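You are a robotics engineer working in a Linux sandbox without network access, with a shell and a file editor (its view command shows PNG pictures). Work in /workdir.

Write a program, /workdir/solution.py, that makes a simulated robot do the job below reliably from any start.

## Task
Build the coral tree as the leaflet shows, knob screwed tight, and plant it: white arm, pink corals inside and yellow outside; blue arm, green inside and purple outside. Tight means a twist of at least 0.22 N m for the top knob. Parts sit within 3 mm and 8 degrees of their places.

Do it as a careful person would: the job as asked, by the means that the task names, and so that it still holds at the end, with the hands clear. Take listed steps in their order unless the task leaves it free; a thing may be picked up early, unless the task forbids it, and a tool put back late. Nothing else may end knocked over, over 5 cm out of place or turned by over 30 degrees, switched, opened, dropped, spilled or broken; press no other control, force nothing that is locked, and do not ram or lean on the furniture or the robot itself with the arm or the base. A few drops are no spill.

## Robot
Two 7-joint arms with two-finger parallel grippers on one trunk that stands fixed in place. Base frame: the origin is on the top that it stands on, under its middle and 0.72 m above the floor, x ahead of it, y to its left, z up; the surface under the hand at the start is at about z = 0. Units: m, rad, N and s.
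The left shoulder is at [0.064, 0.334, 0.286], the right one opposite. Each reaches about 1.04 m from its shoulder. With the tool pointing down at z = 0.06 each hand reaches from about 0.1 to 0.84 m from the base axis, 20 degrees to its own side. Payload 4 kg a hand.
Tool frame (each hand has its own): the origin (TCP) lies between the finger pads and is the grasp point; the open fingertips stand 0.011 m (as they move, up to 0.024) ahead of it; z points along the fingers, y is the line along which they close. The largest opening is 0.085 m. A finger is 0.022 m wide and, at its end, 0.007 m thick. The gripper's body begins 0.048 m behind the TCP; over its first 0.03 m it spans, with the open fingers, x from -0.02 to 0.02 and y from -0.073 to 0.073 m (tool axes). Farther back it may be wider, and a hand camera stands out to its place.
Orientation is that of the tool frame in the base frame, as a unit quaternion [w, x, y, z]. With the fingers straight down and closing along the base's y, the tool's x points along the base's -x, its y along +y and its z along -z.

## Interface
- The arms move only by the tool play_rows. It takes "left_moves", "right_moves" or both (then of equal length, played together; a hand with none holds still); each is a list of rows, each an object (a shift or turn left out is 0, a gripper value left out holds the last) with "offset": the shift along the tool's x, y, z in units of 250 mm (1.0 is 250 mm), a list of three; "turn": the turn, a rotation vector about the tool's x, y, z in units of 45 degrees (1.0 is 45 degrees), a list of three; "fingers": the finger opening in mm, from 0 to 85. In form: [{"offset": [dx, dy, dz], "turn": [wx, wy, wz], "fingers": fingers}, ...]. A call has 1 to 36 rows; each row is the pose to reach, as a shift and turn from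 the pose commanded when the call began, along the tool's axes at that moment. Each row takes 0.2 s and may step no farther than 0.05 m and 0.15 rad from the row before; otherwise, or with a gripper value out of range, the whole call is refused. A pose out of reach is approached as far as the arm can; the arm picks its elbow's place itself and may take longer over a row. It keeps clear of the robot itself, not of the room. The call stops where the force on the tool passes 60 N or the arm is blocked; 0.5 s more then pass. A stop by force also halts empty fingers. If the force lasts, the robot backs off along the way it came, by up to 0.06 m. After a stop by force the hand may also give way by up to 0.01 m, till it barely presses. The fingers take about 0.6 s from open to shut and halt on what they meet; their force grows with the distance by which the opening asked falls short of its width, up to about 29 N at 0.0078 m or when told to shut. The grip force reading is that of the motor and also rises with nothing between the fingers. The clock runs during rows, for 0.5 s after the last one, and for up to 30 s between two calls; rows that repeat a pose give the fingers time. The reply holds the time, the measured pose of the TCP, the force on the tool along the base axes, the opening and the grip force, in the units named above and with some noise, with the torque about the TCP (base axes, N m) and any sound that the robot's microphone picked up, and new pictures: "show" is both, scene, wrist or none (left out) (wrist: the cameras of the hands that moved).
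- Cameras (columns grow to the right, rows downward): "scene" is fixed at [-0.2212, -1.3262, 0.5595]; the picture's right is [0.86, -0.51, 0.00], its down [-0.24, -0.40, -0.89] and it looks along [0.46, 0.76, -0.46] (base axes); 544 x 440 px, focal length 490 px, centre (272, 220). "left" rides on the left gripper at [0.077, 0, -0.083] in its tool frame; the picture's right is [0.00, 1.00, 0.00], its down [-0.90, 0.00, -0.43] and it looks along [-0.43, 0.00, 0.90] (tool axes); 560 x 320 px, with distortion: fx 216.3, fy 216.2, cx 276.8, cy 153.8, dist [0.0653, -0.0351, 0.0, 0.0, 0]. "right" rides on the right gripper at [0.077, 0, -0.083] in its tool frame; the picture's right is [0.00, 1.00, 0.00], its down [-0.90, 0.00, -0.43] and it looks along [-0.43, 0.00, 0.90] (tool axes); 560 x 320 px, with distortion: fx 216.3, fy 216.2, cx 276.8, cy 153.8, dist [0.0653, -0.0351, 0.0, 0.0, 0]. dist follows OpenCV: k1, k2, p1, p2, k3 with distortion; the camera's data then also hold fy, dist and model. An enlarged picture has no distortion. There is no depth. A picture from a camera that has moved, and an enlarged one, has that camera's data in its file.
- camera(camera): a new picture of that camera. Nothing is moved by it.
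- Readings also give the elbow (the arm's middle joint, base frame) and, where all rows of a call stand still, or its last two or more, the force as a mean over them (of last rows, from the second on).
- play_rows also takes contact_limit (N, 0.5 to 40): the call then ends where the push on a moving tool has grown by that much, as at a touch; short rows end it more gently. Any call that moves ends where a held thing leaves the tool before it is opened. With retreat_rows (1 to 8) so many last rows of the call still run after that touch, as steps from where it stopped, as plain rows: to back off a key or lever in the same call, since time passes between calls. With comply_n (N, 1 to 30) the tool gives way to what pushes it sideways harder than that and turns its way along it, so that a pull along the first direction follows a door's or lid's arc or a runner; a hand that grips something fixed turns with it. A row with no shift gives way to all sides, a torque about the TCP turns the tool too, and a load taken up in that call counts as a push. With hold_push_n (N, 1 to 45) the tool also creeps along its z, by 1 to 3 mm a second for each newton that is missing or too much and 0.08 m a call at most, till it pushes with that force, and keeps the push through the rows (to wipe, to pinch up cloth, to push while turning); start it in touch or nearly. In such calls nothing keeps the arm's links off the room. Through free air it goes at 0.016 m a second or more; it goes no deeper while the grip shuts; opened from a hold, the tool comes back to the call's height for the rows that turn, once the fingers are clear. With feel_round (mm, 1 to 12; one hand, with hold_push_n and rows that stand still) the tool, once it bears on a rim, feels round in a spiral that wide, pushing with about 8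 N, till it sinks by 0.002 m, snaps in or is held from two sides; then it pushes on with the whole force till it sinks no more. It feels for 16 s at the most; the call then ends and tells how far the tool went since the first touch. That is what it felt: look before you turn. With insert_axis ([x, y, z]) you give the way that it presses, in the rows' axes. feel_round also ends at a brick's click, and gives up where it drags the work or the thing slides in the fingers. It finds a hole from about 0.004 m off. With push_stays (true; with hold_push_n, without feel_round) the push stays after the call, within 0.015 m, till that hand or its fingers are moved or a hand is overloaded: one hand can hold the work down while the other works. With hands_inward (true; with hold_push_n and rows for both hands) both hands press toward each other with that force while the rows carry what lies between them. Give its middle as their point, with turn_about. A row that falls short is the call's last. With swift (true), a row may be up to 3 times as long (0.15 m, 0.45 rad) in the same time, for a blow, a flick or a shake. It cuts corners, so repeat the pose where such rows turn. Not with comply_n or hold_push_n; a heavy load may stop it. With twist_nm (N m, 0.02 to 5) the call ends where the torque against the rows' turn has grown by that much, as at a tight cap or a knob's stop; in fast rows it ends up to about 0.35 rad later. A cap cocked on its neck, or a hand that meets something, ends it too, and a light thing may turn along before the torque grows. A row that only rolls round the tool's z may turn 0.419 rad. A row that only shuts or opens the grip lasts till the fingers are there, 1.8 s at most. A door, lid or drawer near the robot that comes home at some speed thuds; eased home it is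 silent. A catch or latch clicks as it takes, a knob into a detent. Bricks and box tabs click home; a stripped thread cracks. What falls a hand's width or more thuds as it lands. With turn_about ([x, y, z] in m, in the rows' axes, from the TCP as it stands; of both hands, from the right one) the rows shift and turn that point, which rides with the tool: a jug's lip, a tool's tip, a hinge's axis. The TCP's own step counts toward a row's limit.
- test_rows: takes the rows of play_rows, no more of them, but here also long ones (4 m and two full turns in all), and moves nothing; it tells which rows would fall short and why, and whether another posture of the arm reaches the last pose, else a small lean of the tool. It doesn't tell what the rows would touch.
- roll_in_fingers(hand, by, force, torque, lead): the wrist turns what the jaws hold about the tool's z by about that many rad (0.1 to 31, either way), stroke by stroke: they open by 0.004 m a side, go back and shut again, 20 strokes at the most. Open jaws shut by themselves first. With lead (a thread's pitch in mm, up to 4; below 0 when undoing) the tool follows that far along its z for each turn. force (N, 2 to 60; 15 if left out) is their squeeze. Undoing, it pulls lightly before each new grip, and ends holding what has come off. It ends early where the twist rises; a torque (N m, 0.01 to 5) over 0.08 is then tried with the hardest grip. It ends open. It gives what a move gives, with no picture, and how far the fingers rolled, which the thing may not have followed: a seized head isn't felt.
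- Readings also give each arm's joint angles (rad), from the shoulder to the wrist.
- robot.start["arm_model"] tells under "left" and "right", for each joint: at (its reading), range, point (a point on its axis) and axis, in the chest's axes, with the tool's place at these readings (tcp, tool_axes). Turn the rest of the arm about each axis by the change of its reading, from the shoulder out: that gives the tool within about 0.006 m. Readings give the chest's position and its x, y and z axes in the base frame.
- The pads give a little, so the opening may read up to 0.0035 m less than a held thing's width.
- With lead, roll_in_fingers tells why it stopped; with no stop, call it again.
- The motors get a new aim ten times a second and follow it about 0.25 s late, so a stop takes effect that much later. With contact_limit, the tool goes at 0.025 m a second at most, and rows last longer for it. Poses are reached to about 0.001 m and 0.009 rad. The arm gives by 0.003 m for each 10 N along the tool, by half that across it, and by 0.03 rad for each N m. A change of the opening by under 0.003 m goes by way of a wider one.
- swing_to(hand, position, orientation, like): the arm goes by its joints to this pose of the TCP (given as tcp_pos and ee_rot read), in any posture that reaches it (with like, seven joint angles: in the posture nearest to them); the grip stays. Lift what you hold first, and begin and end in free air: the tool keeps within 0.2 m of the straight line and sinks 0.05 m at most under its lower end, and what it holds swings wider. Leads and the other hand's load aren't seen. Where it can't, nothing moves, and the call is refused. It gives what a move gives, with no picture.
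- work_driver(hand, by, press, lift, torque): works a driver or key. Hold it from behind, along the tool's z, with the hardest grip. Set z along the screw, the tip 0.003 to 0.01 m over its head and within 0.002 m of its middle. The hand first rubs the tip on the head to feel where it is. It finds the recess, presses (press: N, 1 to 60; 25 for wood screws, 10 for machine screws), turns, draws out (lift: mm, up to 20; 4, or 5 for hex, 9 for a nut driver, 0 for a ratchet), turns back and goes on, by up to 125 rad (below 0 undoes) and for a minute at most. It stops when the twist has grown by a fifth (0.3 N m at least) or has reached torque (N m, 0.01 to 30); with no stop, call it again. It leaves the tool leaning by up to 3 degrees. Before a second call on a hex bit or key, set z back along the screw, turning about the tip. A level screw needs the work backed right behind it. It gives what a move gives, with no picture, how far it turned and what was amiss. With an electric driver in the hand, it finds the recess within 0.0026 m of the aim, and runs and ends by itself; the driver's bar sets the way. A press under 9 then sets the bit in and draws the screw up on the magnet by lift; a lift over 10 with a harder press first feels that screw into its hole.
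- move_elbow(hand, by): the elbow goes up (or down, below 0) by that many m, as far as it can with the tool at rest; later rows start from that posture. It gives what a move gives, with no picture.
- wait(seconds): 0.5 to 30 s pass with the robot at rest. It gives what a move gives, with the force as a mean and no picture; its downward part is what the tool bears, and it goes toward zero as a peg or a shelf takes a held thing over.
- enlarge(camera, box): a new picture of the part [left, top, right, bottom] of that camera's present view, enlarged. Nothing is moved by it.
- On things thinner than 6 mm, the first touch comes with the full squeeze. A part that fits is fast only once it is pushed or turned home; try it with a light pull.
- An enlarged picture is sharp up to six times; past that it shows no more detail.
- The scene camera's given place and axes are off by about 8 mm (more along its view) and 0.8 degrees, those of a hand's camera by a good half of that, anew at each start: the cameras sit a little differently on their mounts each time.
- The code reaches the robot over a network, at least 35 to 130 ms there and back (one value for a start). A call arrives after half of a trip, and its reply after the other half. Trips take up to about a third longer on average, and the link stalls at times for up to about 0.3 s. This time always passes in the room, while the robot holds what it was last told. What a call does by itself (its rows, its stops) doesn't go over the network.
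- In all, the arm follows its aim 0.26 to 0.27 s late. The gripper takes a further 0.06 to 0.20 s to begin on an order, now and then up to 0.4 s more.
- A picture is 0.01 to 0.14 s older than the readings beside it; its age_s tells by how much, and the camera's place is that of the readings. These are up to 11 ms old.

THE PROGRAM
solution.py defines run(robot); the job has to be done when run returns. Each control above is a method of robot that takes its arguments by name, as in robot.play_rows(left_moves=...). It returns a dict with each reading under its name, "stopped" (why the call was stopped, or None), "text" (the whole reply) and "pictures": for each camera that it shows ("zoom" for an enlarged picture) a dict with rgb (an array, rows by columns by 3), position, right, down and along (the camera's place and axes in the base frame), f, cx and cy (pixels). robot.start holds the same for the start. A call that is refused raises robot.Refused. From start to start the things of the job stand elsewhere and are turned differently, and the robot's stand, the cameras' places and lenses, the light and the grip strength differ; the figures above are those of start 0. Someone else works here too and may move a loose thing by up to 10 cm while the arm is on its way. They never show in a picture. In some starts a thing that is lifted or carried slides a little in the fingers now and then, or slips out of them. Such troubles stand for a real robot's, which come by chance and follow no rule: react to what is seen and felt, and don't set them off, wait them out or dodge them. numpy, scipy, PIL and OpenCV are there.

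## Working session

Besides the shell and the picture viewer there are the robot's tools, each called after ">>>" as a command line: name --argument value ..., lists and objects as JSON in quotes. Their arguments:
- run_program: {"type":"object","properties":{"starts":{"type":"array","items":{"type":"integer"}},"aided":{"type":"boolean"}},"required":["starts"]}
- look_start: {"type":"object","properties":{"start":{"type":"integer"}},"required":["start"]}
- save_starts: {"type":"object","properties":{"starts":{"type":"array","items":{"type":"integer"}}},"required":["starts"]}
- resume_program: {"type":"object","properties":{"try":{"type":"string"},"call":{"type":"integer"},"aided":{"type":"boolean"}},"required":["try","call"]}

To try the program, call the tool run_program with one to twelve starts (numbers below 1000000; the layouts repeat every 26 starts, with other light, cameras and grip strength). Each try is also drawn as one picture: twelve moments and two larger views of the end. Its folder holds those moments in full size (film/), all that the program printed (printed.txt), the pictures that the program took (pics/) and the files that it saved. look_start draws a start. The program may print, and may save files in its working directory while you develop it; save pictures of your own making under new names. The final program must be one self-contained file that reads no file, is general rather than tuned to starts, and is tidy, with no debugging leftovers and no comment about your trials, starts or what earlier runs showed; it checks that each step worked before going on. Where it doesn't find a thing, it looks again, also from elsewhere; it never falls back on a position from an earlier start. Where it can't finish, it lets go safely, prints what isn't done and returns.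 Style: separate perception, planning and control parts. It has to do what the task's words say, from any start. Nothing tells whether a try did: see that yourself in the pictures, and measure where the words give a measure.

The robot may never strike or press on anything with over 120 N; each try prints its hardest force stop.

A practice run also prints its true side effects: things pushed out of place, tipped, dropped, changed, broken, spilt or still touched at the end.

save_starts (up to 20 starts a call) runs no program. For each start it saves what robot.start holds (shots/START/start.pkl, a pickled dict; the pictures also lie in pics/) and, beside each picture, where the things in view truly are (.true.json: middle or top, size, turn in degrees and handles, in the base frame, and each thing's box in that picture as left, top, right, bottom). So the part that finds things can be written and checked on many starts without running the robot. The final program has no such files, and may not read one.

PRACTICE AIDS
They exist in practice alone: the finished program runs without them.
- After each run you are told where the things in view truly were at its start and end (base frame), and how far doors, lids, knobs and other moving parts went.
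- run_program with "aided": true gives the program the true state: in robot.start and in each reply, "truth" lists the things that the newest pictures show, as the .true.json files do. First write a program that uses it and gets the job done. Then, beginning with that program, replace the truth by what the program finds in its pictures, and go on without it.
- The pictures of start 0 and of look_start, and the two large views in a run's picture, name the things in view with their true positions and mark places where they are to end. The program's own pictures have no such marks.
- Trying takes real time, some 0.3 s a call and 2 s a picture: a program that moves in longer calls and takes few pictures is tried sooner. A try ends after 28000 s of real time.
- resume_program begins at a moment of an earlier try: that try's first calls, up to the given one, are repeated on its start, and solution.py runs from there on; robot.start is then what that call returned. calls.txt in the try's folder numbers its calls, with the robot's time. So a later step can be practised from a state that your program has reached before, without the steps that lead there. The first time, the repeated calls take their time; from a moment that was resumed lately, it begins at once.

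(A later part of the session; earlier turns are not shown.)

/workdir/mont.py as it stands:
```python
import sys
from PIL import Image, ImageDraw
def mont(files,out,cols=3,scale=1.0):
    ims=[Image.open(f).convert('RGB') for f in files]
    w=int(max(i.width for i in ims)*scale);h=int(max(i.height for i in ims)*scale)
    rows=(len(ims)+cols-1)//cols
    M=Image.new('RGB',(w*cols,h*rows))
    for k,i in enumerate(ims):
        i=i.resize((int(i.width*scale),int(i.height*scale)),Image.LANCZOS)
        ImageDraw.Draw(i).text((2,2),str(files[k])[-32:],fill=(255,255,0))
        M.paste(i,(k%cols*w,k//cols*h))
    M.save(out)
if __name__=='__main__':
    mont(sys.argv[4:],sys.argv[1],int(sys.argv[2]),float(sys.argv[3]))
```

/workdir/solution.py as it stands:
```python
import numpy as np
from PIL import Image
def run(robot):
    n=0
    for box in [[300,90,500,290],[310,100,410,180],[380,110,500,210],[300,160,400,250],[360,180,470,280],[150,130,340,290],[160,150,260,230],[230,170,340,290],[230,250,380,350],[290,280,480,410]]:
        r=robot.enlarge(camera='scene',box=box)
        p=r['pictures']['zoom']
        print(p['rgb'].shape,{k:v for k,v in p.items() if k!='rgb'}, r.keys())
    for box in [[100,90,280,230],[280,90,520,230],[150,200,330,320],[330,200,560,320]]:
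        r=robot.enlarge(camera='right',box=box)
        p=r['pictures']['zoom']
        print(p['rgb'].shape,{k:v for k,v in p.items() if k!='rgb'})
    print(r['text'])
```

View /workdir/tmp/a.png

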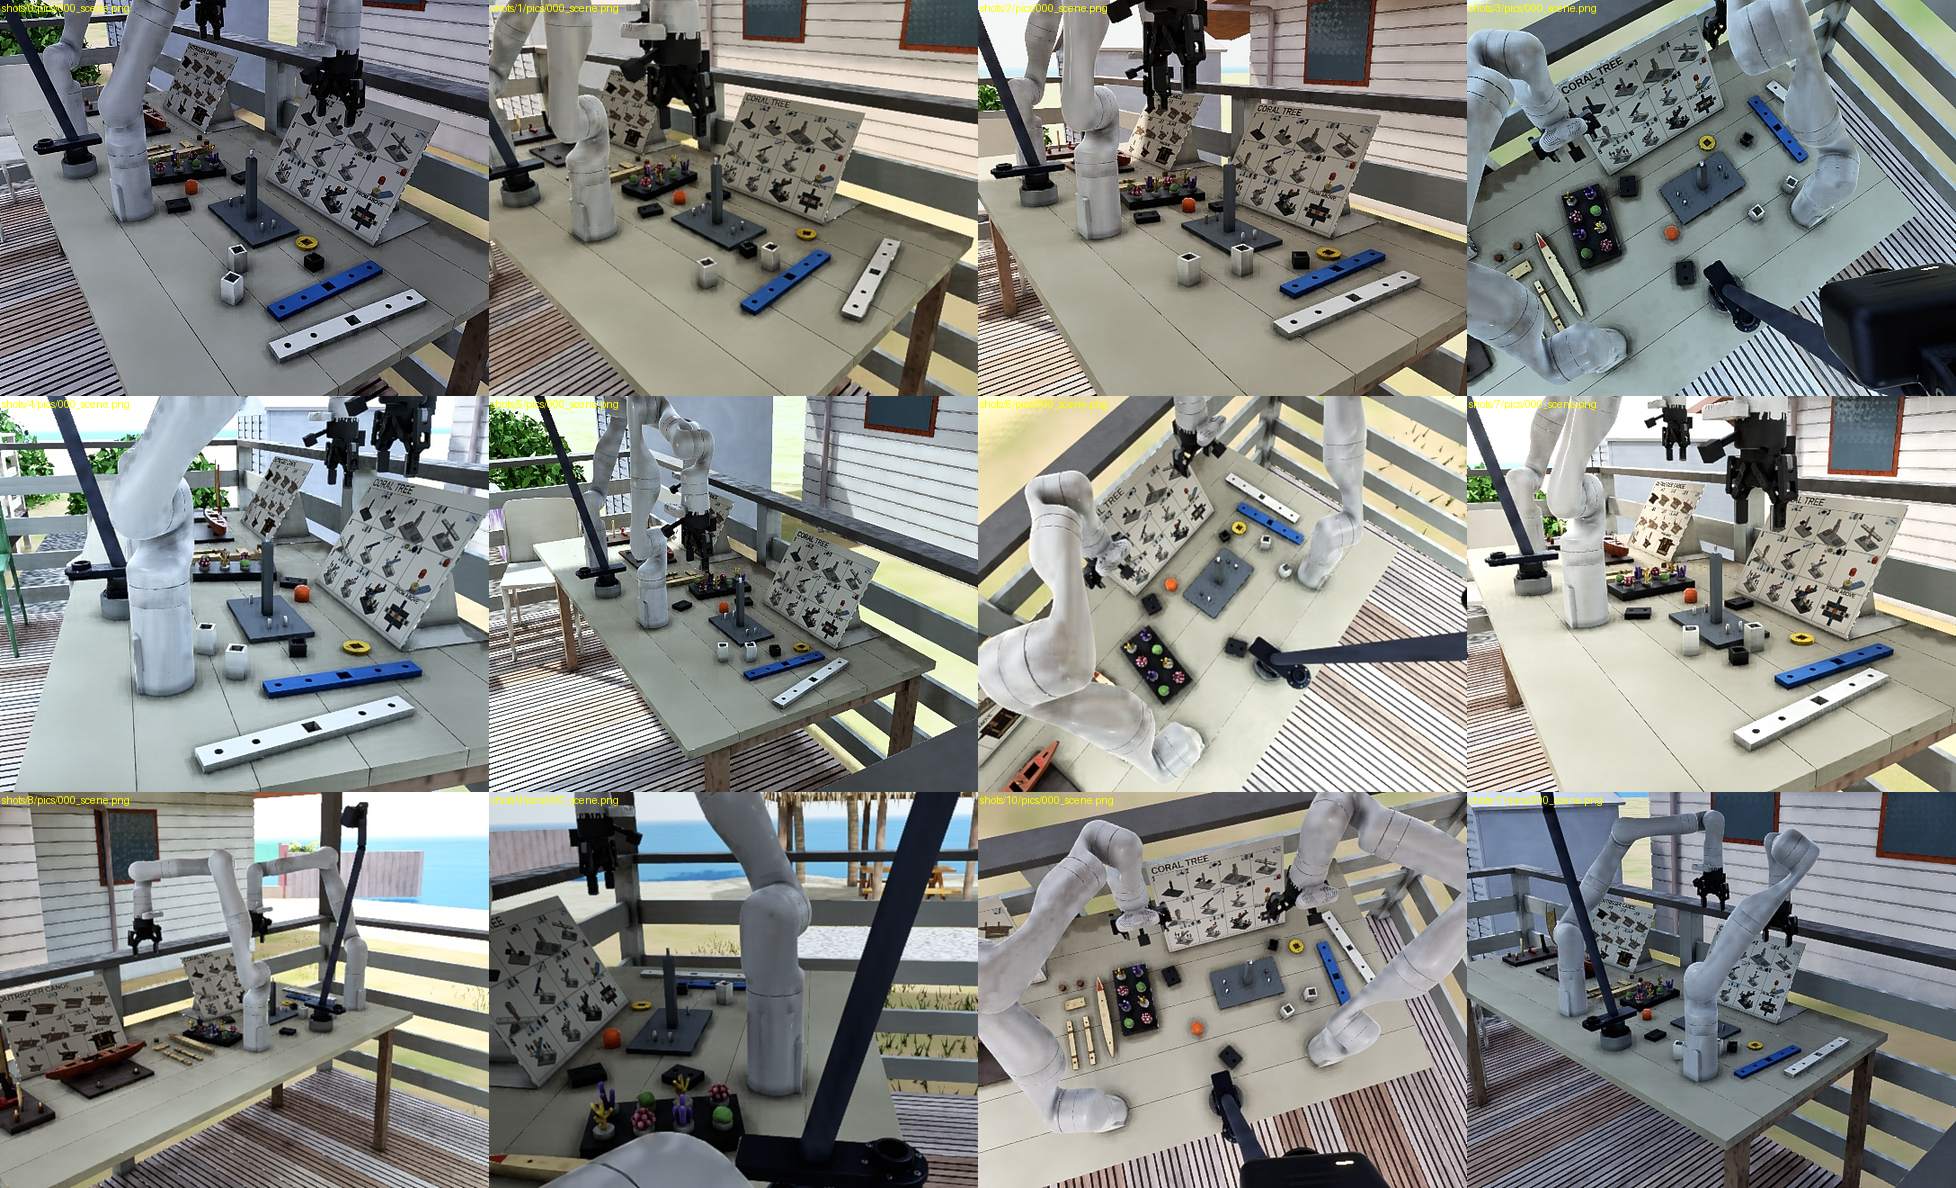

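View /workdir/tmp/b.png

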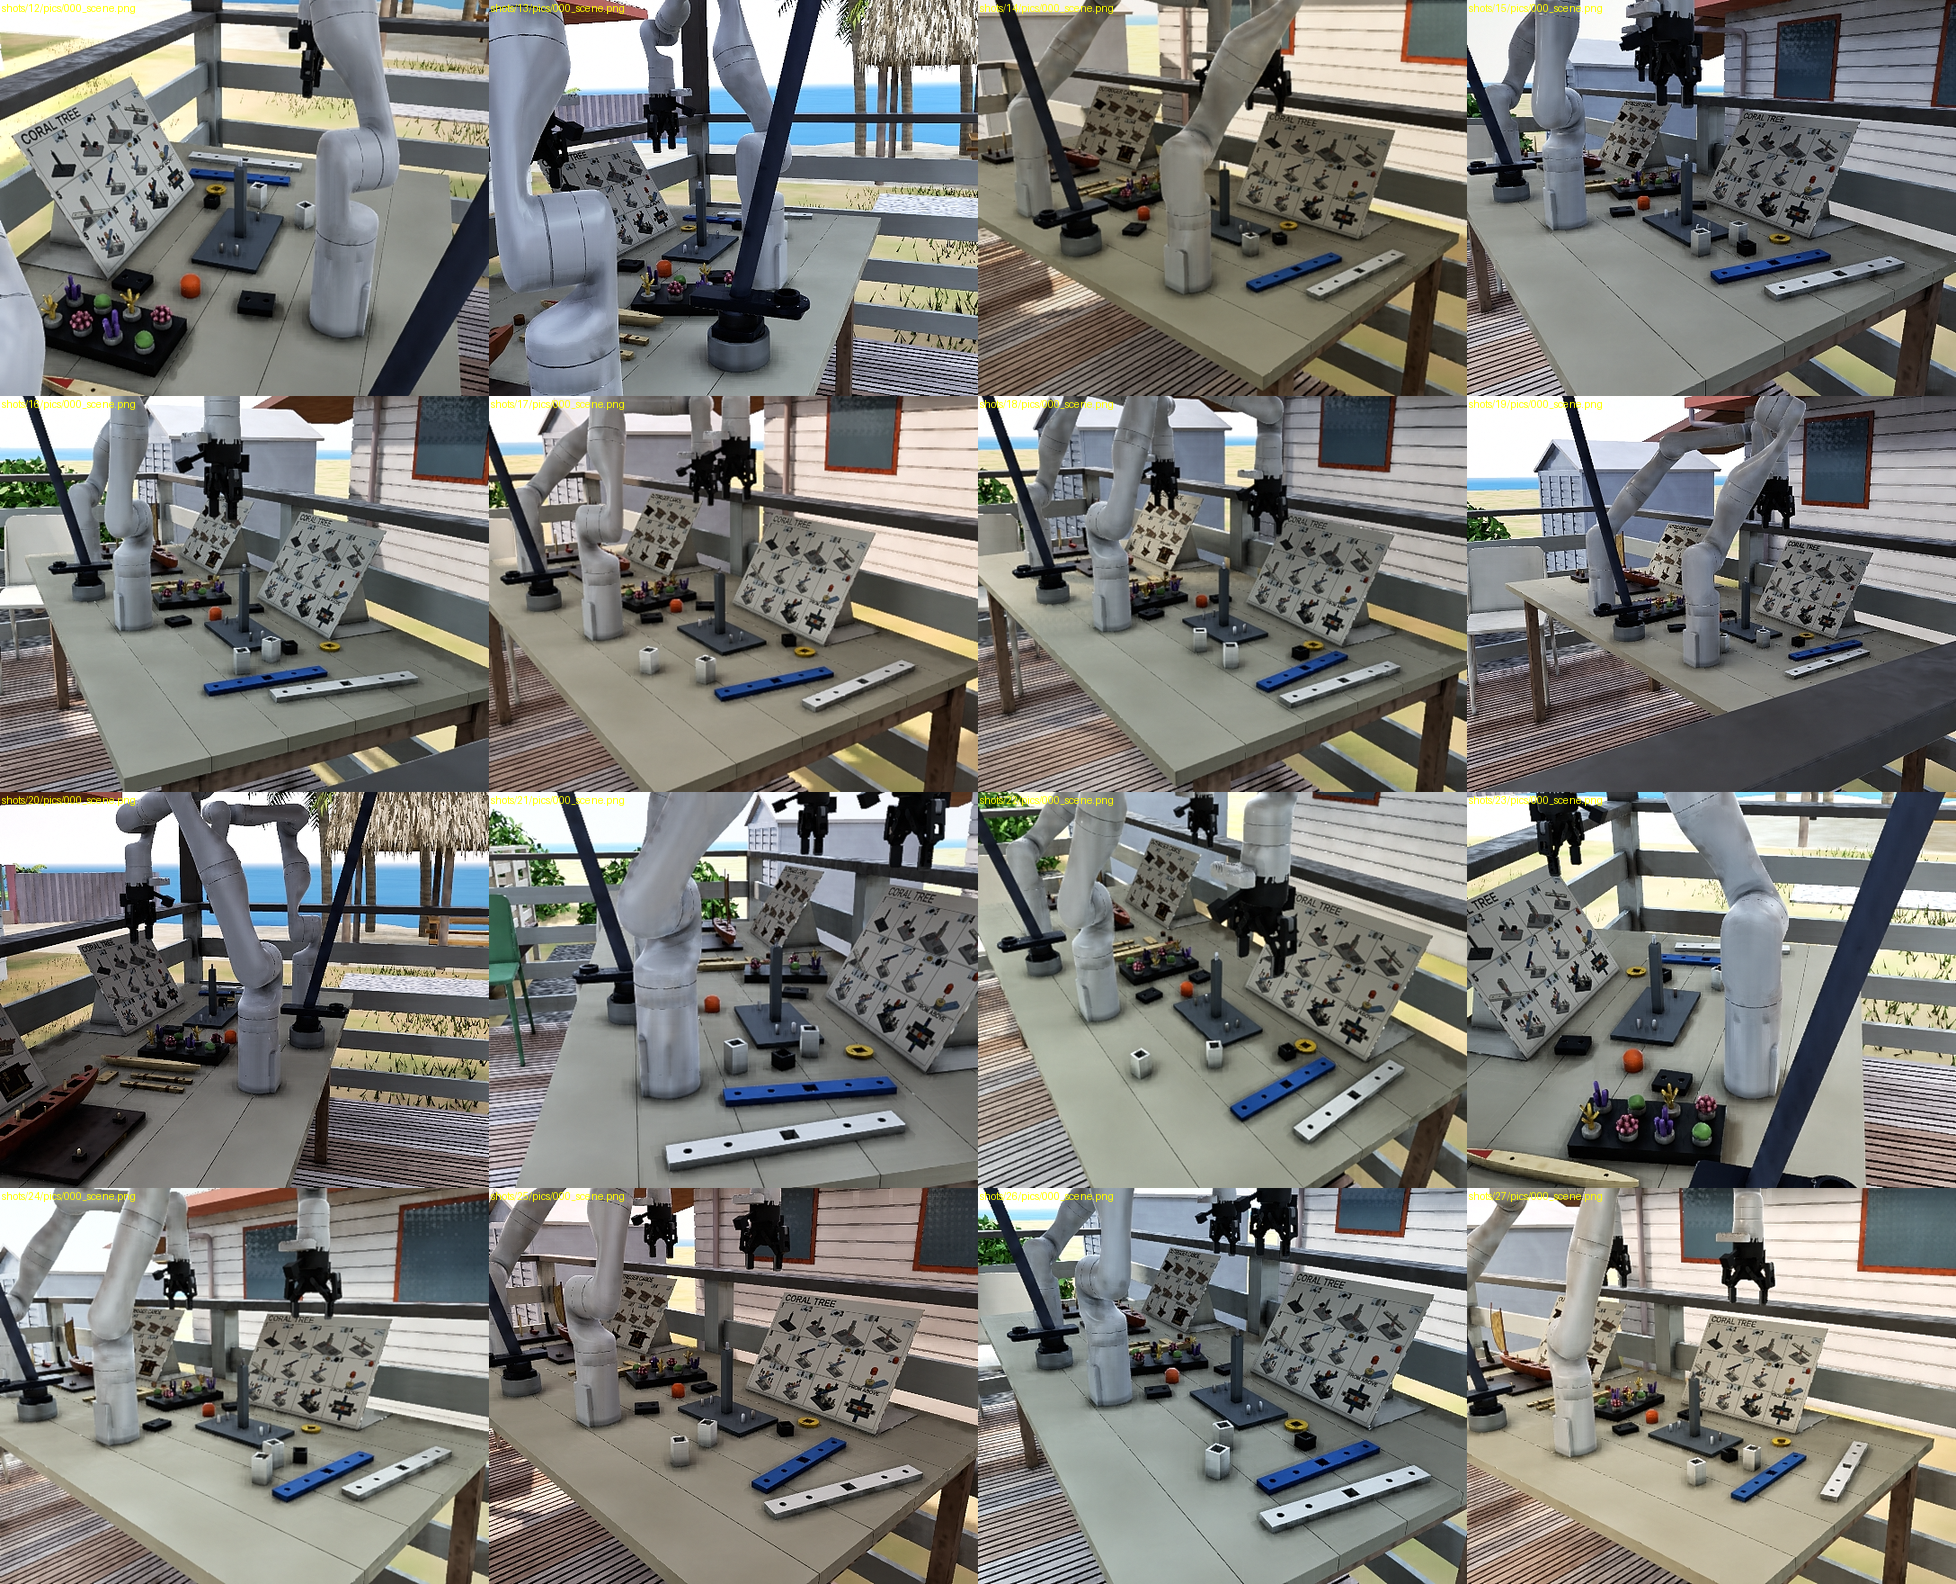

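View /workdir/runs/003_start0/film.png

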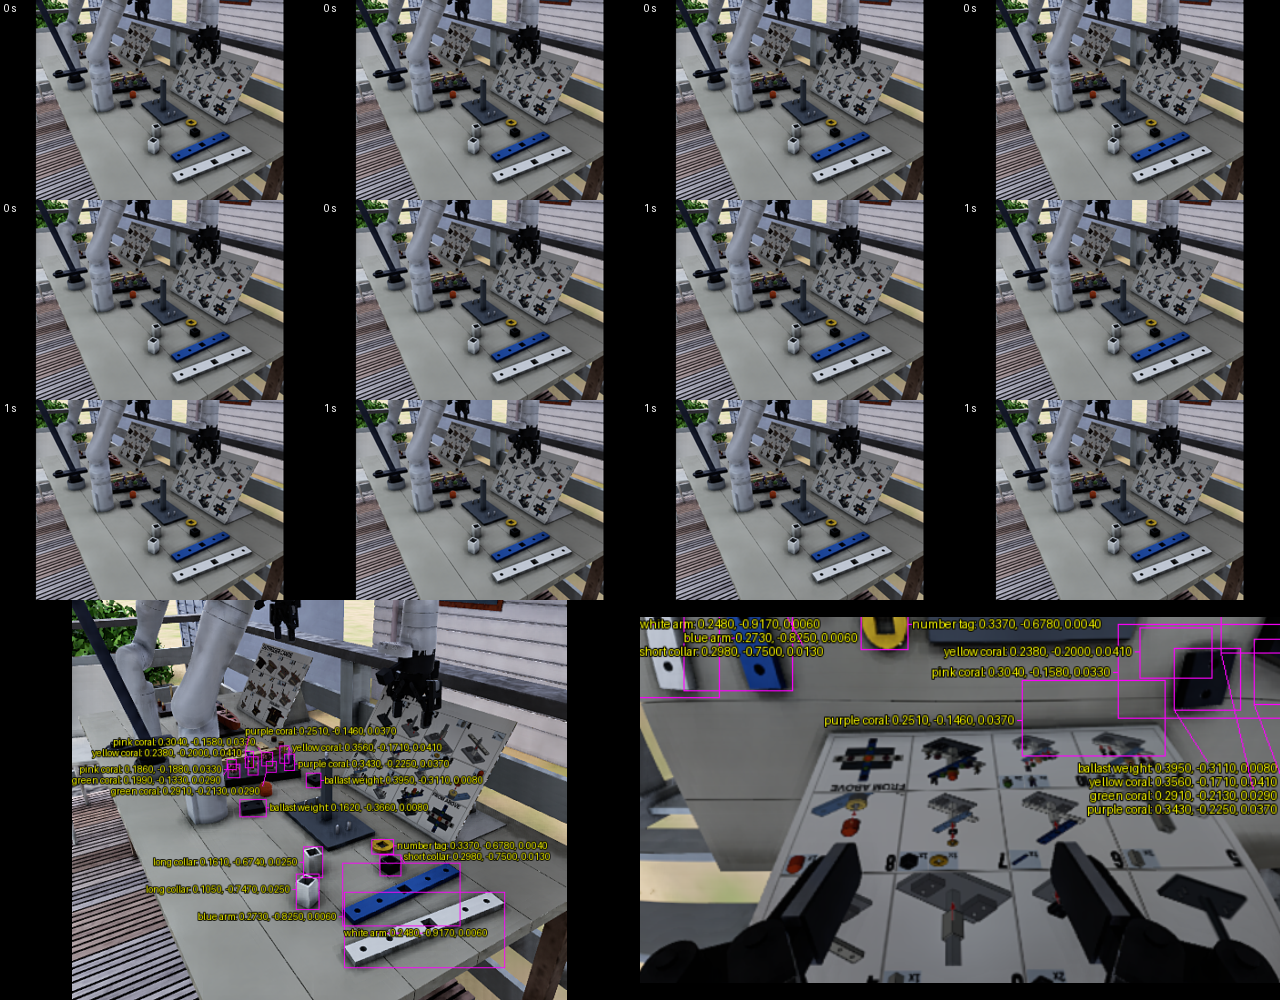

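```bash
cd /workdir; cat runs/003_start0/calls.txt | head -5; python3 - <<'E'
import json,pickle,numpy as np
from scipy.spatial.transform import Rotation as Ro
np.set_printoptions(precision=4,suppress=True,linewidth=200)
for s in list(range(0,26,2)):
    d=pickle.load(open(f'shots/{s}/start.pkl','rb'))
    for h in ('left','right'):
        p=d['pictures'][h]; q=d[h+'_ee_rot']; R=Ro.from_quat(q,scalar_first=True).as_matrix()
        print(s,h[0],np.array(d[h+'_tcp_pos']).round(2),R.T@(p['position']-d[h+'_tcp_pos']),R.T@p['along'],p['f'],p['cx'],p['cy'],p['dist'][:2],p['rgb'].shape[:2],np.array(d[h+'_joint angles']).round(1))
E
```

```text
1 0.0 s enlarge
2 0.1 s enlarge
3 0.1 s enlarge
4 0.2 s enlarge
5 0.3 s enlarge
0 l [ 0.46 -0.    0.36] [ 0.0761  0.0006 -0.082 ] [-0.4327  0.0021  0.9016] 216.3 276.8 153.8 [ 0.0653 -0.0351] (320, 560) [ 0.8  0.5  0.1  1.  -0.1  1.6  2.5]
0 r [ 0.46 -0.6   0.26] [ 0.0774 -0.0002 -0.0832] [-0.4321  0.001   0.9019] 216.3 276.8 153.8 [ 0.0653 -0.0351] (320, 560) [-0.4  0.5  0.4  1.4 -0.2  1.3 -2.4]
2 l [ 0.38 -0.01  0.25] [ 0.0771  0.0012 -0.0818] [-0.432   0.0008  0.9019] 216.3 276.8 153.8 [ 0.0653 -0.0351] (320, 560) [ 0.8  0.4  0.   1.5 -0.   1.2  2.3]
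2 r [ 0.07 -0.68  0.35] [ 0.0768 -0.0004 -0.083 ] [-0.4316  0.0012  0.902 ] 216.3 276.8 153.8 [ 0.0653 -0.0351] (320, 560) [-1.   0.1  0.6  1.6 -0.1  1.4 -1.5]
4 l [0.54 0.09 0.25] [ 0.0765 -0.0002 -0.0823] [-0.4309 -0.0023  0.9023] 216.3 276.8 153.8 [ 0.0653 -0.0351] (320, 560) [ 0.2  0.6 -0.5  1.2  0.3  1.3  2.5]
4 r [ 0.47 -0.27  0.32] [ 0.0772  0.0002 -0.0829] [-0.4314 -0.0022  0.9021] 216.3 276.8 153.8 [ 0.0653 -0.0351] (320, 560) [-0.6  0.6 -1.4  1.5  0.6  1.5  2.4]
6 l [0.45 0.1  0.28] [ 0.0775 -0.001  -0.082 ] [-0.4306 -0.0013  0.9025] 216.3 276.8 153.8 [ 0.0653 -0.0351] (320, 560) [ 0.2  0.4 -0.4  1.5  0.2  1.3  2.5]
6 r [ 0.48 -0.26  0.31] [ 0.0763  0.0004 -0.0834] [-0.4296 -0.0001  0.903 ] 216.3 276.8 153.8 [ 0.0653 -0.0351] (320, 560) [-0.6  0.6 -1.4  1.5  0.6  1.5  2.4]
8 l [0.46 0.53 0.35] [ 0.0776 -0.0003 -0.0821] [-0.4305  0.0002  0.9026] 216.3 276.8 153.8 [ 0.0653 -0.0351] (320, 560) [-0.1  0.3  0.6  1.4 -0.2  1.5 -2.5]
8 r [ 0.38 -0.    0.32] [ 0.0767 -0.0001 -0.083 ] [-0.4304  0.0002  0.9027] 216.3 276.8 153.8 [ 0.0653 -0.0351] (320, 560) [ 0.8  0.4  0.   1.4 -0.   1.4  2.3]
10 l [0.45 0.09 0.29] [ 0.0771  0.0007 -0.0824] [-0.4306 -0.0012  0.9025] 216.3 276.8 153.8 [ 0.0653 -0.0351] (320, 560) [ 0.2  0.4 -0.5  1.4  0.2  1.3  2.4]
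10 r [ 0.37 -0.27  0.34] [ 0.0767 -0.0005 -0.0831] [-0.43   -0.      0.9029] 216.3 276.8 153.8 [ 0.0653 -0.0351] (320, 560) [ 2.  -0.5  1.3  1.8  0.5  1.6  2.3]
12 l [ 0.54 -0.05  0.3 ] [ 0.077  -0.0012 -0.0822] [-0.4317 -0.0003  0.9021] 216.3 276.8 153.8 [ 0.0653 -0.0351] (320, 560) [ 0.6  0.8 -0.3  0.7  0.2  1.7  2.4]
12 r [ 0.21 -0.78  0.26] [ 0.0767  0.0007 -0.0833] [-0.4317  0.0002  0.902 ] 216.3 276.8 153.8 [ 0.0653 -0.0351] (320, 560) [-1.   0.4  0.4  1.5 -0.2  1.3 -1.7]
14 l [0.54 0.04 0.29] [ 0.076   0.     -0.0826] [-0.428   0.0003  0.9038] 216.3 276.8 153.8 [ 0.0653 -0.0351] (320, 560) [ 0.4  0.7 -0.4  1.   0.2  1.5  2.5]
14 r [ 0.37 -0.28  0.34] [ 0.0771  0.0001 -0.083 ] [-0.4274  0.001   0.9041] 216.3 276.8 153.8 [ 0.0653 -0.0351] (320, 560) [ 2.  -0.5  1.3  1.8  0.5  1.5  2.3]
16 l [ 0.46 -0.02  0.36] [ 0.0775  0.0002 -0.0823] [-0.4321  0.0002  0.9019] 216.3 276.8 153.8 [ 0.0653 -0.0351] (320, 560) [ 0.8  0.5  0.1  0.9 -0.1  1.6  2.5]
16 r [ 0.17 -0.66  0.33] [ 0.0765 -0.0001 -0.0829] [-0.4315 -0.0007  0.9021] 216.3 276.8 153.8 [ 0.0653 -0.0351] (320, 560) [-0.9  0.1  0.3  1.7 -0.   1.4 -1.8]
18 l [ 0.37 -0.05  0.27] [ 0.0773  0.0008 -0.0824] [-0.4312  0.0013  0.9023] 216.3 276.8 153.8 [ 0.0653 -0.0351] (320, 560) [ 0.9  0.5 -0.   1.4  0.   1.3  2.3]
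18 r [ 0.45 -0.5   0.25] [ 0.0771 -0.0007 -0.0832] [-0.4307  0.0005  0.9025] 216.3 276.8 153.8 [ 0.0653 -0.0351] (320, 560) [ 0.1  0.4  0.8  1.7 -0.3  1.2 -2.4]
20 l [0.45 0.11 0.3 ] [ 0.0773  0.0006 -0.0823] [-0.4296 -0.0006  0.9031] 216.3 276.8 153.8 [ 0.0653 -0.0351] (320, 560) [ 0.1  0.4 -0.6  1.4  0.2  1.4  2.4]
20 r [ 0.36 -0.29  0.35] [ 0.0769 -0.0004 -0.0831] [-0.4297 -0.0007  0.9029] 216.3 276.8 153.8 [ 0.0653 -0.0351] (320, 560) [ 2.  -0.6  1.2  1.8  0.5  1.6  2.3]
22 l [ 0.54 -0.04  0.33] [ 0.076   0.0006 -0.0822] [-0.4291  0.0005  0.9032] 216.3 276.8 153.8 [ 0.0653 -0.0351] (320, 560) [ 0.6  0.8 -0.3  0.6  0.2  1.8  2.4]
22 r [ 0.21 -0.78  0.29] [ 0.0776 -0.0004 -0.0828] [-0.4289  0.0007  0.9034] 216.3 276.8 153.8 [ 0.0653 -0.0351] (320, 560) [-1.1  0.4  0.2  1.4 -0.1  1.3 -1.8]
24 l [ 0.45 -0.09  0.29] [ 0.0758 -0.0003 -0.082 ] [-0.431  -0.0025  0.9023] 216.3 276.8 153.8 [ 0.0653 -0.0351] (320, 560) [ 0.9  0.7  0.2  1.  -0.1  1.5  2.4]
24 r [ 0.41 -0.63  0.29] [ 0.0772 -0.0002 -0.0829] [-0.4321 -0.0013  0.9019] 216.3 276.8 153.8 [ 0.0653 -0.0351] (320, 560) [-0.6  0.4  0.2  1.4 -0.1  1.3 -2.4]
```

```bash
cd /workdir; cat > xlib.py <<'E'
import numpy as np, pickle, time
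from scipy.spatial.transform import Rotation as Ro
np.set_printoptions(precision=4,suppress=True,linewidth=200)
def down(yaw=0.,tilt=0.):
    return Ro.from_euler('z',yaw,degrees=True).as_matrix()@np.diag([-1.,1,-1])@Ro.from_euler('y',tilt,degrees=True).as_matrix()
CAM=np.array([.077,0,-.083]); AL=np.array([-.431,0,.9023])
class X:
    def __init__(s,robot):
        s.r=robot; s.last=robot.start; s.log=[]
    def pose(s,h):
        return np.array(s.last[h+'_tcp_pos']),Ro.from_quat(s.last[h+'_ee_rot'],scalar_first=True).as_matrix()
    def go(s,h,p=None,R=None,fingers=None,step=.04,hold=0,**kw):
        p0,R0=s.pose(h)
        p=p0 if p is None else np.array(p); R=R0 if R is None else R
        d=R0.T@(p-p0); w=Ro.from_matrix(R0.T@R).as_rotvec()
        n=int(max(np.linalg.norm(d)/step,np.linalg.norm(w)/.13))+1
        n=min(n,36-hold)
        rows=[{'offset':list(d*min(k,n)/n/.25),'turn':list(w*min(k,n)/n/(np.pi/4))} for k in range(1,n+1+hold)]
        if fingers is not None:
            for r in rows: r['fingers']=fingers
        s.last=s.r.play_rows(**{h+'_moves':rows},**kw)
        p1,R1=s.pose(h)
        print(h,'t',s.last['t'],'at',p1,'err',(p1-p)*1e3,Ro.from_matrix(R1@R.T).as_rotvec(),'F',s.last[h+'_force'],s.last[h+'_torque'],'op',s.last[h+'_opening'],s.last[h+'_grasp_force'],'q',s.last[h+'_joint angles'],s.last['stopped'])
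        return s.last
    def pic(s,h,tag=''):
        r=s.r.camera(camera=h); p=r['pictures'][h]; p['hand']=h; p['tag']=tag
        if h!='scene': p['pose']=s.pose(h); p['opening']=s.last[h+'_opening']
        p['truth']=r.get('truth'); s.log.append(p); return p
    def zoom(s,h,box,tag=''):
        r=s.r.enlarge(camera=h,box=[int(b) for b in box]); p=r['pictures']['zoom']; p['hand']=h; p['tag']=tag;p['box']=box
        if h!='scene': p['pose']=s.pose(h); p['opening']=s.last[h+'_opening']
        p['truth']=r.get('truth'); s.log.append(p); return p
    def zoom_at(s,h,P,rad,tag=''):
        if h=='scene':
            c=s.scene; Rc=np.array([c['right'],c['down'],c['along']]); v=Rc@(np.array(P)-c['position']); f,cx,cy,W,H=c['f'],c['cx'],c['cy'],544,440
        else:
            p,R=s.pose(h); Rc=np.array([[0,1,0],[-.9023,0,-.431],AL]); v=Rc@(R.T@(np.array(P)-p)-CAM); f,cx,cy,W,H=216.3,276.8,153.8,560,320
        u=f*v[:2]/v[2]+[cx,cy]; r=f*rad/v[2]
        return s.zoom(h,[max(0,u[0]-r),max(0,u[1]-r),min(W,u[0]+r),min(H,u[1]+r)],tag)
    def look(s,h,P,dist,yaw,tilt):
        R=down(yaw,tilt); c=np.array(P)-R@AL*dist
        s.go(h,c-R@CAM,R)
    def save(s,n='log.pkl'):
        pickle.dump(s.log,open(n,'wb'))
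E
cat xlib.py > solution.py; cat >> solution.py <<'E'
def run(robot):
    x=X(robot); h='right'
    t0=time.time()
    x.go('left',[.46,.25,.36],down())
    x.go(h,[.36,-.58,.33],down(0,0)); x.pic(h); print(x.last['text'])
    x.go(h,[.36,-.58,.33],down(0,25)); x.pic(h); x.zoom(h,[0,0,560,320]); x.zoom(h,[140,80,420,240]); x.zoom(h,[0,0,280,160])
    x.go(h,[.36,-.58,.45],down(0,25)); x.pic(h)
    x.go(h,[.40,-.58,.30],down(0,-25)); x.pic(h)
    for b in [[150,80,290,170],[270,80,410,170],[150,150,290,240],[270,150,410,240]]: x.zoom(h,b)
    x.go(h,[.36,-.25,.33],down(0,25)); x.pic(h)
    x.zoom(h,[140,80,420,240])
    x.go(h,[.36,-.80,.33],down(0,25)); x.pic(h)
    x.zoom(h,[140,80,420,240])
    x.save(); print(time.time()-t0)
E
```

```text
(no output)
```

>>> run_program --starts '[0]' --aided true

```text
start 0: the program ran to its end; ended at 16 s after 22 calls; force stops 0; side effects: none; picture: runs/004_start0/film.png
truly, at the start (base frame, m): ballast weight middle [0.162, -0.366, 0.008], turned -104.0 degrees; ballast weight middle [0.395, -0.311, 0.008], turned -84.0 degrees; long collar middle [0.105, -0.747, 0.025], turned -65.0 degrees; white arm middle [0.248, -0.917, 0.006], turned -6.0 degrees; long collar middle [0.161, -0.674, 0.025], turned -97.0 degrees; blue arm middle [0.273, -0.825, 0.006], turned 1.0 degrees; short collar middle [0.298, -0.75, 0.013], turned -85.0 degrees; number tag middle [0.337, -0.678, 0.004], turned -88.0 degrees; pink coral middle [0.186, -0.188, 0.033], turned -103.0 degrees; pink coral middle [0.304, -0.158, 0.033], turned -53.0 degrees; yellow coral middle [0.356, -0.171, 0.041], turned -103.0 degrees; yellow coral middle [0.238, -0.2, 0.041], turned -53.0 degrees; green coral middle [0.199,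 -0.133, 0.029], turned -103.0 degrees; green coral middle [0.291, -0.213, 0.029], turned -53.0 degrees; purple coral middle [0.251, -0.146, 0.037], turned -103.0 degrees; purple coral middle [0.343, -0.225, 0.037], turned -53.0 degrees
truly, at the end (base frame, m): ballast weight middle [0.162, -0.366, 0.008], turned -104.0 degrees; ballast weight middle [0.395, -0.311, 0.008], turned -84.0 degrees; long collar middle [0.105, -0.747, 0.025], turned -65.0 degrees; white arm middle [0.248, -0.917, 0.006], turned -6.0 degrees; long collar middle [0.161, -0.674, 0.025], turned -97.0 degrees; blue arm middle [0.273, -0.825, 0.006], turned 1.0 degrees; short collar middle [0.298, -0.75, 0.013], turned -85.0 degrees; number tag middle [0.337, -0.678, 0.004], turned -88.0 degrees; pink coral middle [0.186, -0.188, 0.033], turned -103.0 degrees; pink coral middle [0.304, -0.158, 0.033], turned -53.0 degrees; yellow coral middle [0.356, -0.171, 0.041], turned -103.0 degrees; yellow coral middle [0.238, -0.2, 0.041], turned -53.0 degrees; green coral middle [0.199, -0.133, 0.029], turned -103.0 degrees; green coral middle [0.291, -0.213, 0.029], turned -53.0 degrees; purple coral middle [0.251, -0.146, 0.037], turned -103.0 degrees; purple coral middle [0.343, -0.225, 0.037], turned -53.0 degrees
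left t 2.0 at [0.4614 0.2502 0.3599] err [ 1.4  0.2 -0.1] [-0.006 -0.002  0.   ] F [0.5, 0.3, 0.0] [-0.02, -0.02, -0.03] op 0.0855 0.1 q [0.372, 0.227, 0.237, 1.433, -0.058, 1.487, 3.007] None
right t 3.5 at [ 0.3591 -0.5811  0.3294] err [-0.9 -1.1 -0.6] [ 0.    -0.002  0.   ] F [-0.1, -0.7, -1.1] [0.01, 0.02, 0.01] op 0.0852 0.0 q [-0.377, 0.195, 0.403, 1.578, -0.079, 1.382, -2.353] None
t: 3.5
left_tcp_pos: [0.4612, 0.2497, 0.3595]
left_ee_rot: [0.0, 0.0, 1.0, 0.0]
left_force: [-0.5, 0.6, -0.1]
left_torque: [-0.01, 0.05, 0.01]
left_opening: 0.0855
left_grasp_force: 0.0
left_joint angles: [0.375, 0.227, 0.237, 1.433, -0.054, 1.487, 3.004]
left_elbow: [0.1504, 0.3006, 0.6952]
right_tcp_pos: [0.3591, -0.5811, 0.3294]
right_ee_rot: [0.001, 0.0, 1.0, 0.0]
right_force: [-0.1, -0.7, -1.1]
right_torque: [0.01, 0.02, 0.01]
right_opening: 0.0852
right_grasp_force: 0.0
right_joint angles: [-0.377, 0.195, 0.403, 1.578, -0.079, 1.382, -2.353]
right_elbow: [0.1346, -0.3669, 0.6978]
right joints allow a turn about the tool's z of: [0.698, -5.585]
chest position: [-0.0001, -0.0001, 0.2858]
chest axes: [[1.0, -0.0001, 0.0], [0.0001, 1.0, 0.0], [0.0, 0.0, 1.0]]
right t 5.0 at [ 0.3614 -0.5781  0.3307] err [1.4 1.9 0.7] [ 0.0015 -0.0007 -0.0024] F [0.1, -0.1, 1.1] [-0.02, -0.03, 0.01] op 0.0852 0.0 q [-0.279, 0.475, 0.41, 1.281, 0.086, 1.766, -2.461] None
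right t 7.8 at [ 0.361  -0.5798  0.4305] err [  1.    0.2 -19.5] [-0.0109 -0.009   0.0065] F [0.2, 0.0, 1.0] [0.01, -0.04, 0.02] op 0.0852 0.2 q [-0.106, 0.515, 0.845, 0.986, -0.035, 2.053, -2.218] None
right t 9.8 at [ 0.4002 -0.5794  0.3014] err [0.2 0.6 1.4] [ 0.0009  0.0051 -0.0039] F [0.0, 0.1, 0.2] [0.05, 0.0, 0.0] op 0.0852 0.0 q [-0.124, 0.094, 0.826, 1.904, -0.508, 0.967, -1.958] None
right t 12.6 at [ 0.3581 -0.25    0.3302] err [-1.9  0.   0.2] [-0.0113 -0.009   0.0046] F [0.5, 0.4, 0.0] [-0.05, 0.03, -0.01] op 0.0852 0.1 q [0.735, 0.365, 0.784, 1.518, -0.22, 1.792, -3.072] None
right t 16.3 at [ 0.3569 -0.8     0.323 ] err [-3.1  0.  -7. ] [ 0.0106 -0.0007  0.0017] F [-0.4, 0.0, 0.0] [0.0, 0.0, -0.02] op 0.0852 0.1 q [-0.653, 0.93, 0.796, 0.525, -0.222, 2.018, -1.967] None
29.756683588027954
```

```bash
cd /workdir; ls runs/004_start0 runs/004_start0/pics | head -70; python3 mont.py tmp/a.png 3 1.1 $(ls runs/004_start0/pics/*.png | tail -n +4)
```

```text
runs/004_start0:
calls.txt
film
film.png
log.pkl
pics
printed.txt
solution.py

runs/004_start0/pics:
000_left.json
000_left.png
000_right.json
000_right.png
000_scene.json
000_scene.png
003_right.json
003_right.png
006_right.json
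006_right.png
007_zoom.json
007_zoom.png
008_zoom.json
008_zoom.png
009_zoom.json
009_zoom.png
011_right.json
011_right.png
013_right.json
013_right.png
014_zoom.json
014_zoom.png
015_zoom.json
015_zoom.png
016_zoom.json
016_zoom.png
018_zoom.json
018_zoom.png
020_right.json
020_right.png
021_zoom.json
021_zoom.png
024_right.json
024_right.png
025_zoom.json
025_zoom.png
```

View /workdir/tmp/a.png

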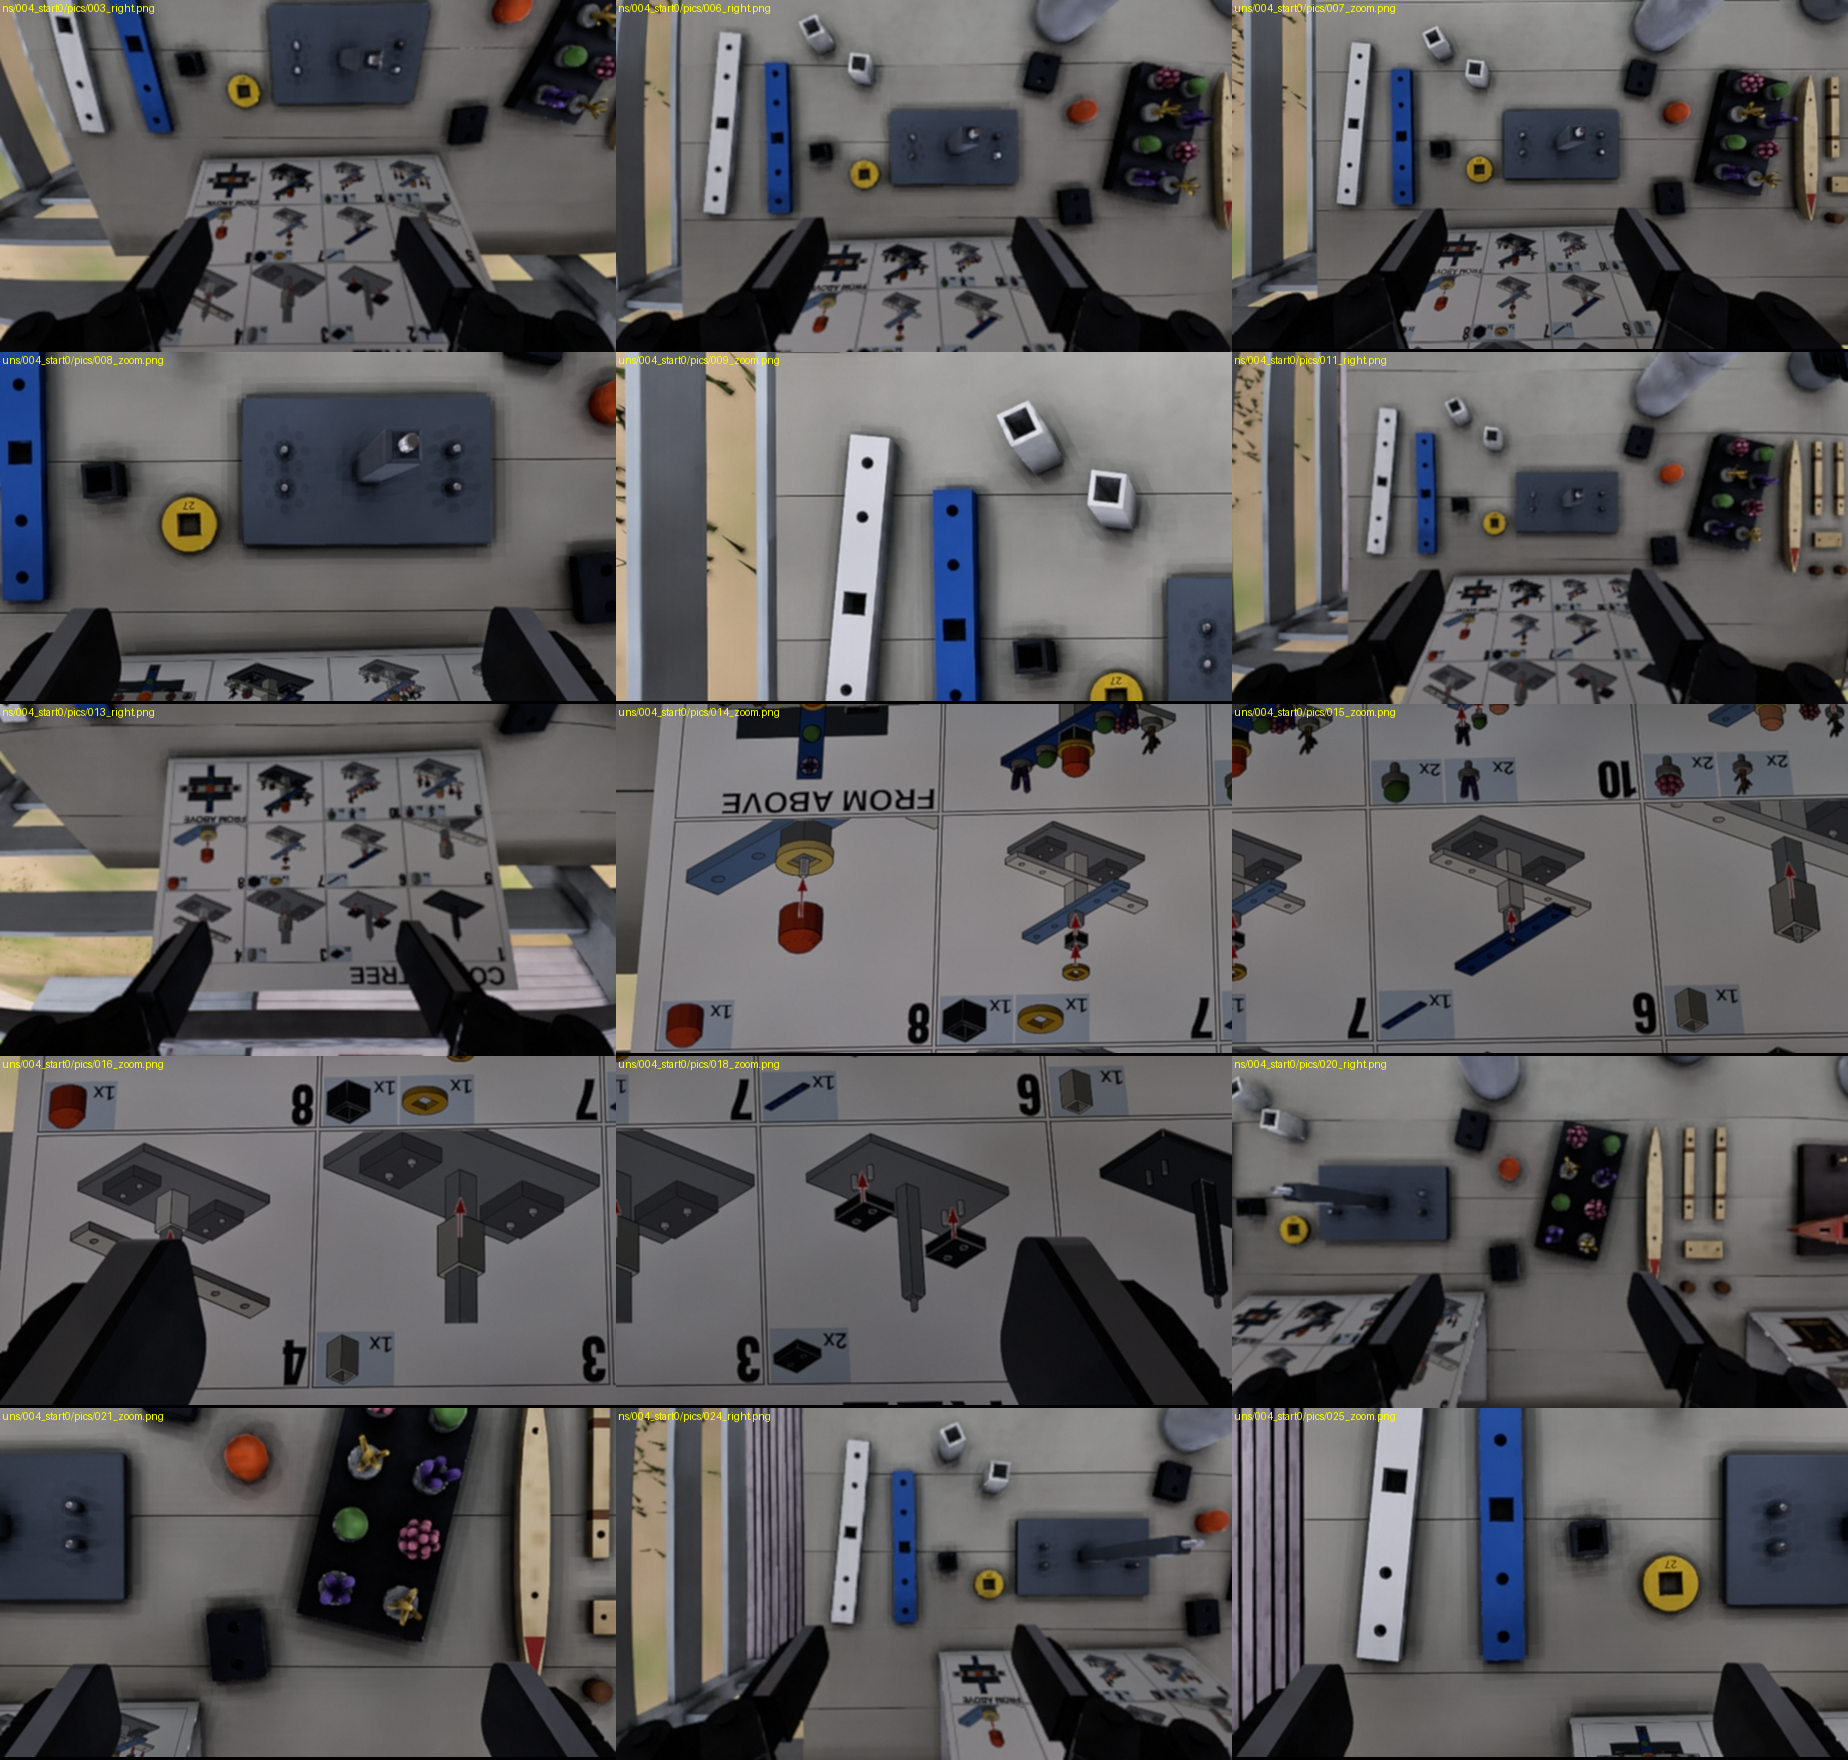

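```bash
cd /workdir; cat runs/004_start0/calls.txt | head -12; cat xlib.py > solution.py; cat >> solution.py <<'E'
def run(robot):
    x=X(robot); h='right'; x.scene=robot.start['pictures']['scene']
    t0=time.time()
    x.go('left',[.46,.25,.36],down())
    B=np.array([.297,-.527,0])
    x.go(h,[.33,-.58,.30],down(0,0))
    for yaw,tilt,d in [(0,25,.31),(0,0,.34),(60,10,.32),(120,5,.33),(180,10,.32),(90,10,.32),(0,10,.32),(-30,10,.32)]:
        x.look(h,B+[0,0,.01],d,yaw,tilt); x.pic(h,'base')
        x.zoom_at(h,B,.125,'base'); x.zoom_at(h,B+[0,0,.175],.03,'post')
        x.zoom_at(h,B+[0,.07,.02],.035,'pins'); x.zoom_at(h,B+[0,-.07,.02],.035,'pins')
    x.go(h,[.3,-.75,.30],down(0,0))
    for tag,P,r in [('tag',[.337,-.678,.008],.03),('short',[.298,-.75,.015],.03),('long',[.161,-.674,.03],.04),('blue',[.273,-.825,.012],.03),('white',[.248,-.917,.012],.03)]:
        x.look(h,P,.2,0,10); x.zoom_at(h,P,r,tag); x.pic(h,tag)
    x.look(h,[.26,-.87,.012],.2,90,10); x.pic(h,'bars'); x.zoom(h,[100,50,460,250],'bars')
    for yaw in (60,-30):
        for f in (85,36,0):
            x.go(h,[.1,-.85,.22],down(yaw,0),fingers=f,hold=4); x.zoom_at('scene',[.1,-.85,.29],.11,'grip'); x.pic(h,'grip')
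            if yaw==60: x.zoom(h,[160,170,400,300],'fingers')
    x.go(h,[.3,-.75,.30],down(90,0),fingers=85)
    x.go(h,[.36,-.33,.30],down(90,0))
    for tag,P,r in [('weight',[.395,-.311,.012],.045),('knob',[.243,-.313,.02],.03)]:
        for yaw in (150,180):
            x.look(h,P,.19,yaw,10 if yaw==180 else -5); x.zoom_at(h,P,r,tag); x.pic(h,tag)
    for tag,P,r in [('corals',[.32,-.19,.03],.06),('corals',[.22,-.165,.03],.06)]:
        for yaw in (150,180):
            x.look(h,P,.19,yaw,20 if yaw==180 else 0); x.zoom_at(h,P,r,tag); x.pic(h,tag)
    x.save(); print(time.time()-t0)
E
```

```text
1 2.0 s play_rows
2 3.5 s play_rows
3 3.5 s camera
4 5.0 s play_rows
5 5.1 s camera
6 5.1 s enlarge
7 5.2 s enlarge
8 5.2 s enlarge
9 7.8 s play_rows
10 7.8 s camera
11 9.8 s play_rows
12 9.9 s camera
```

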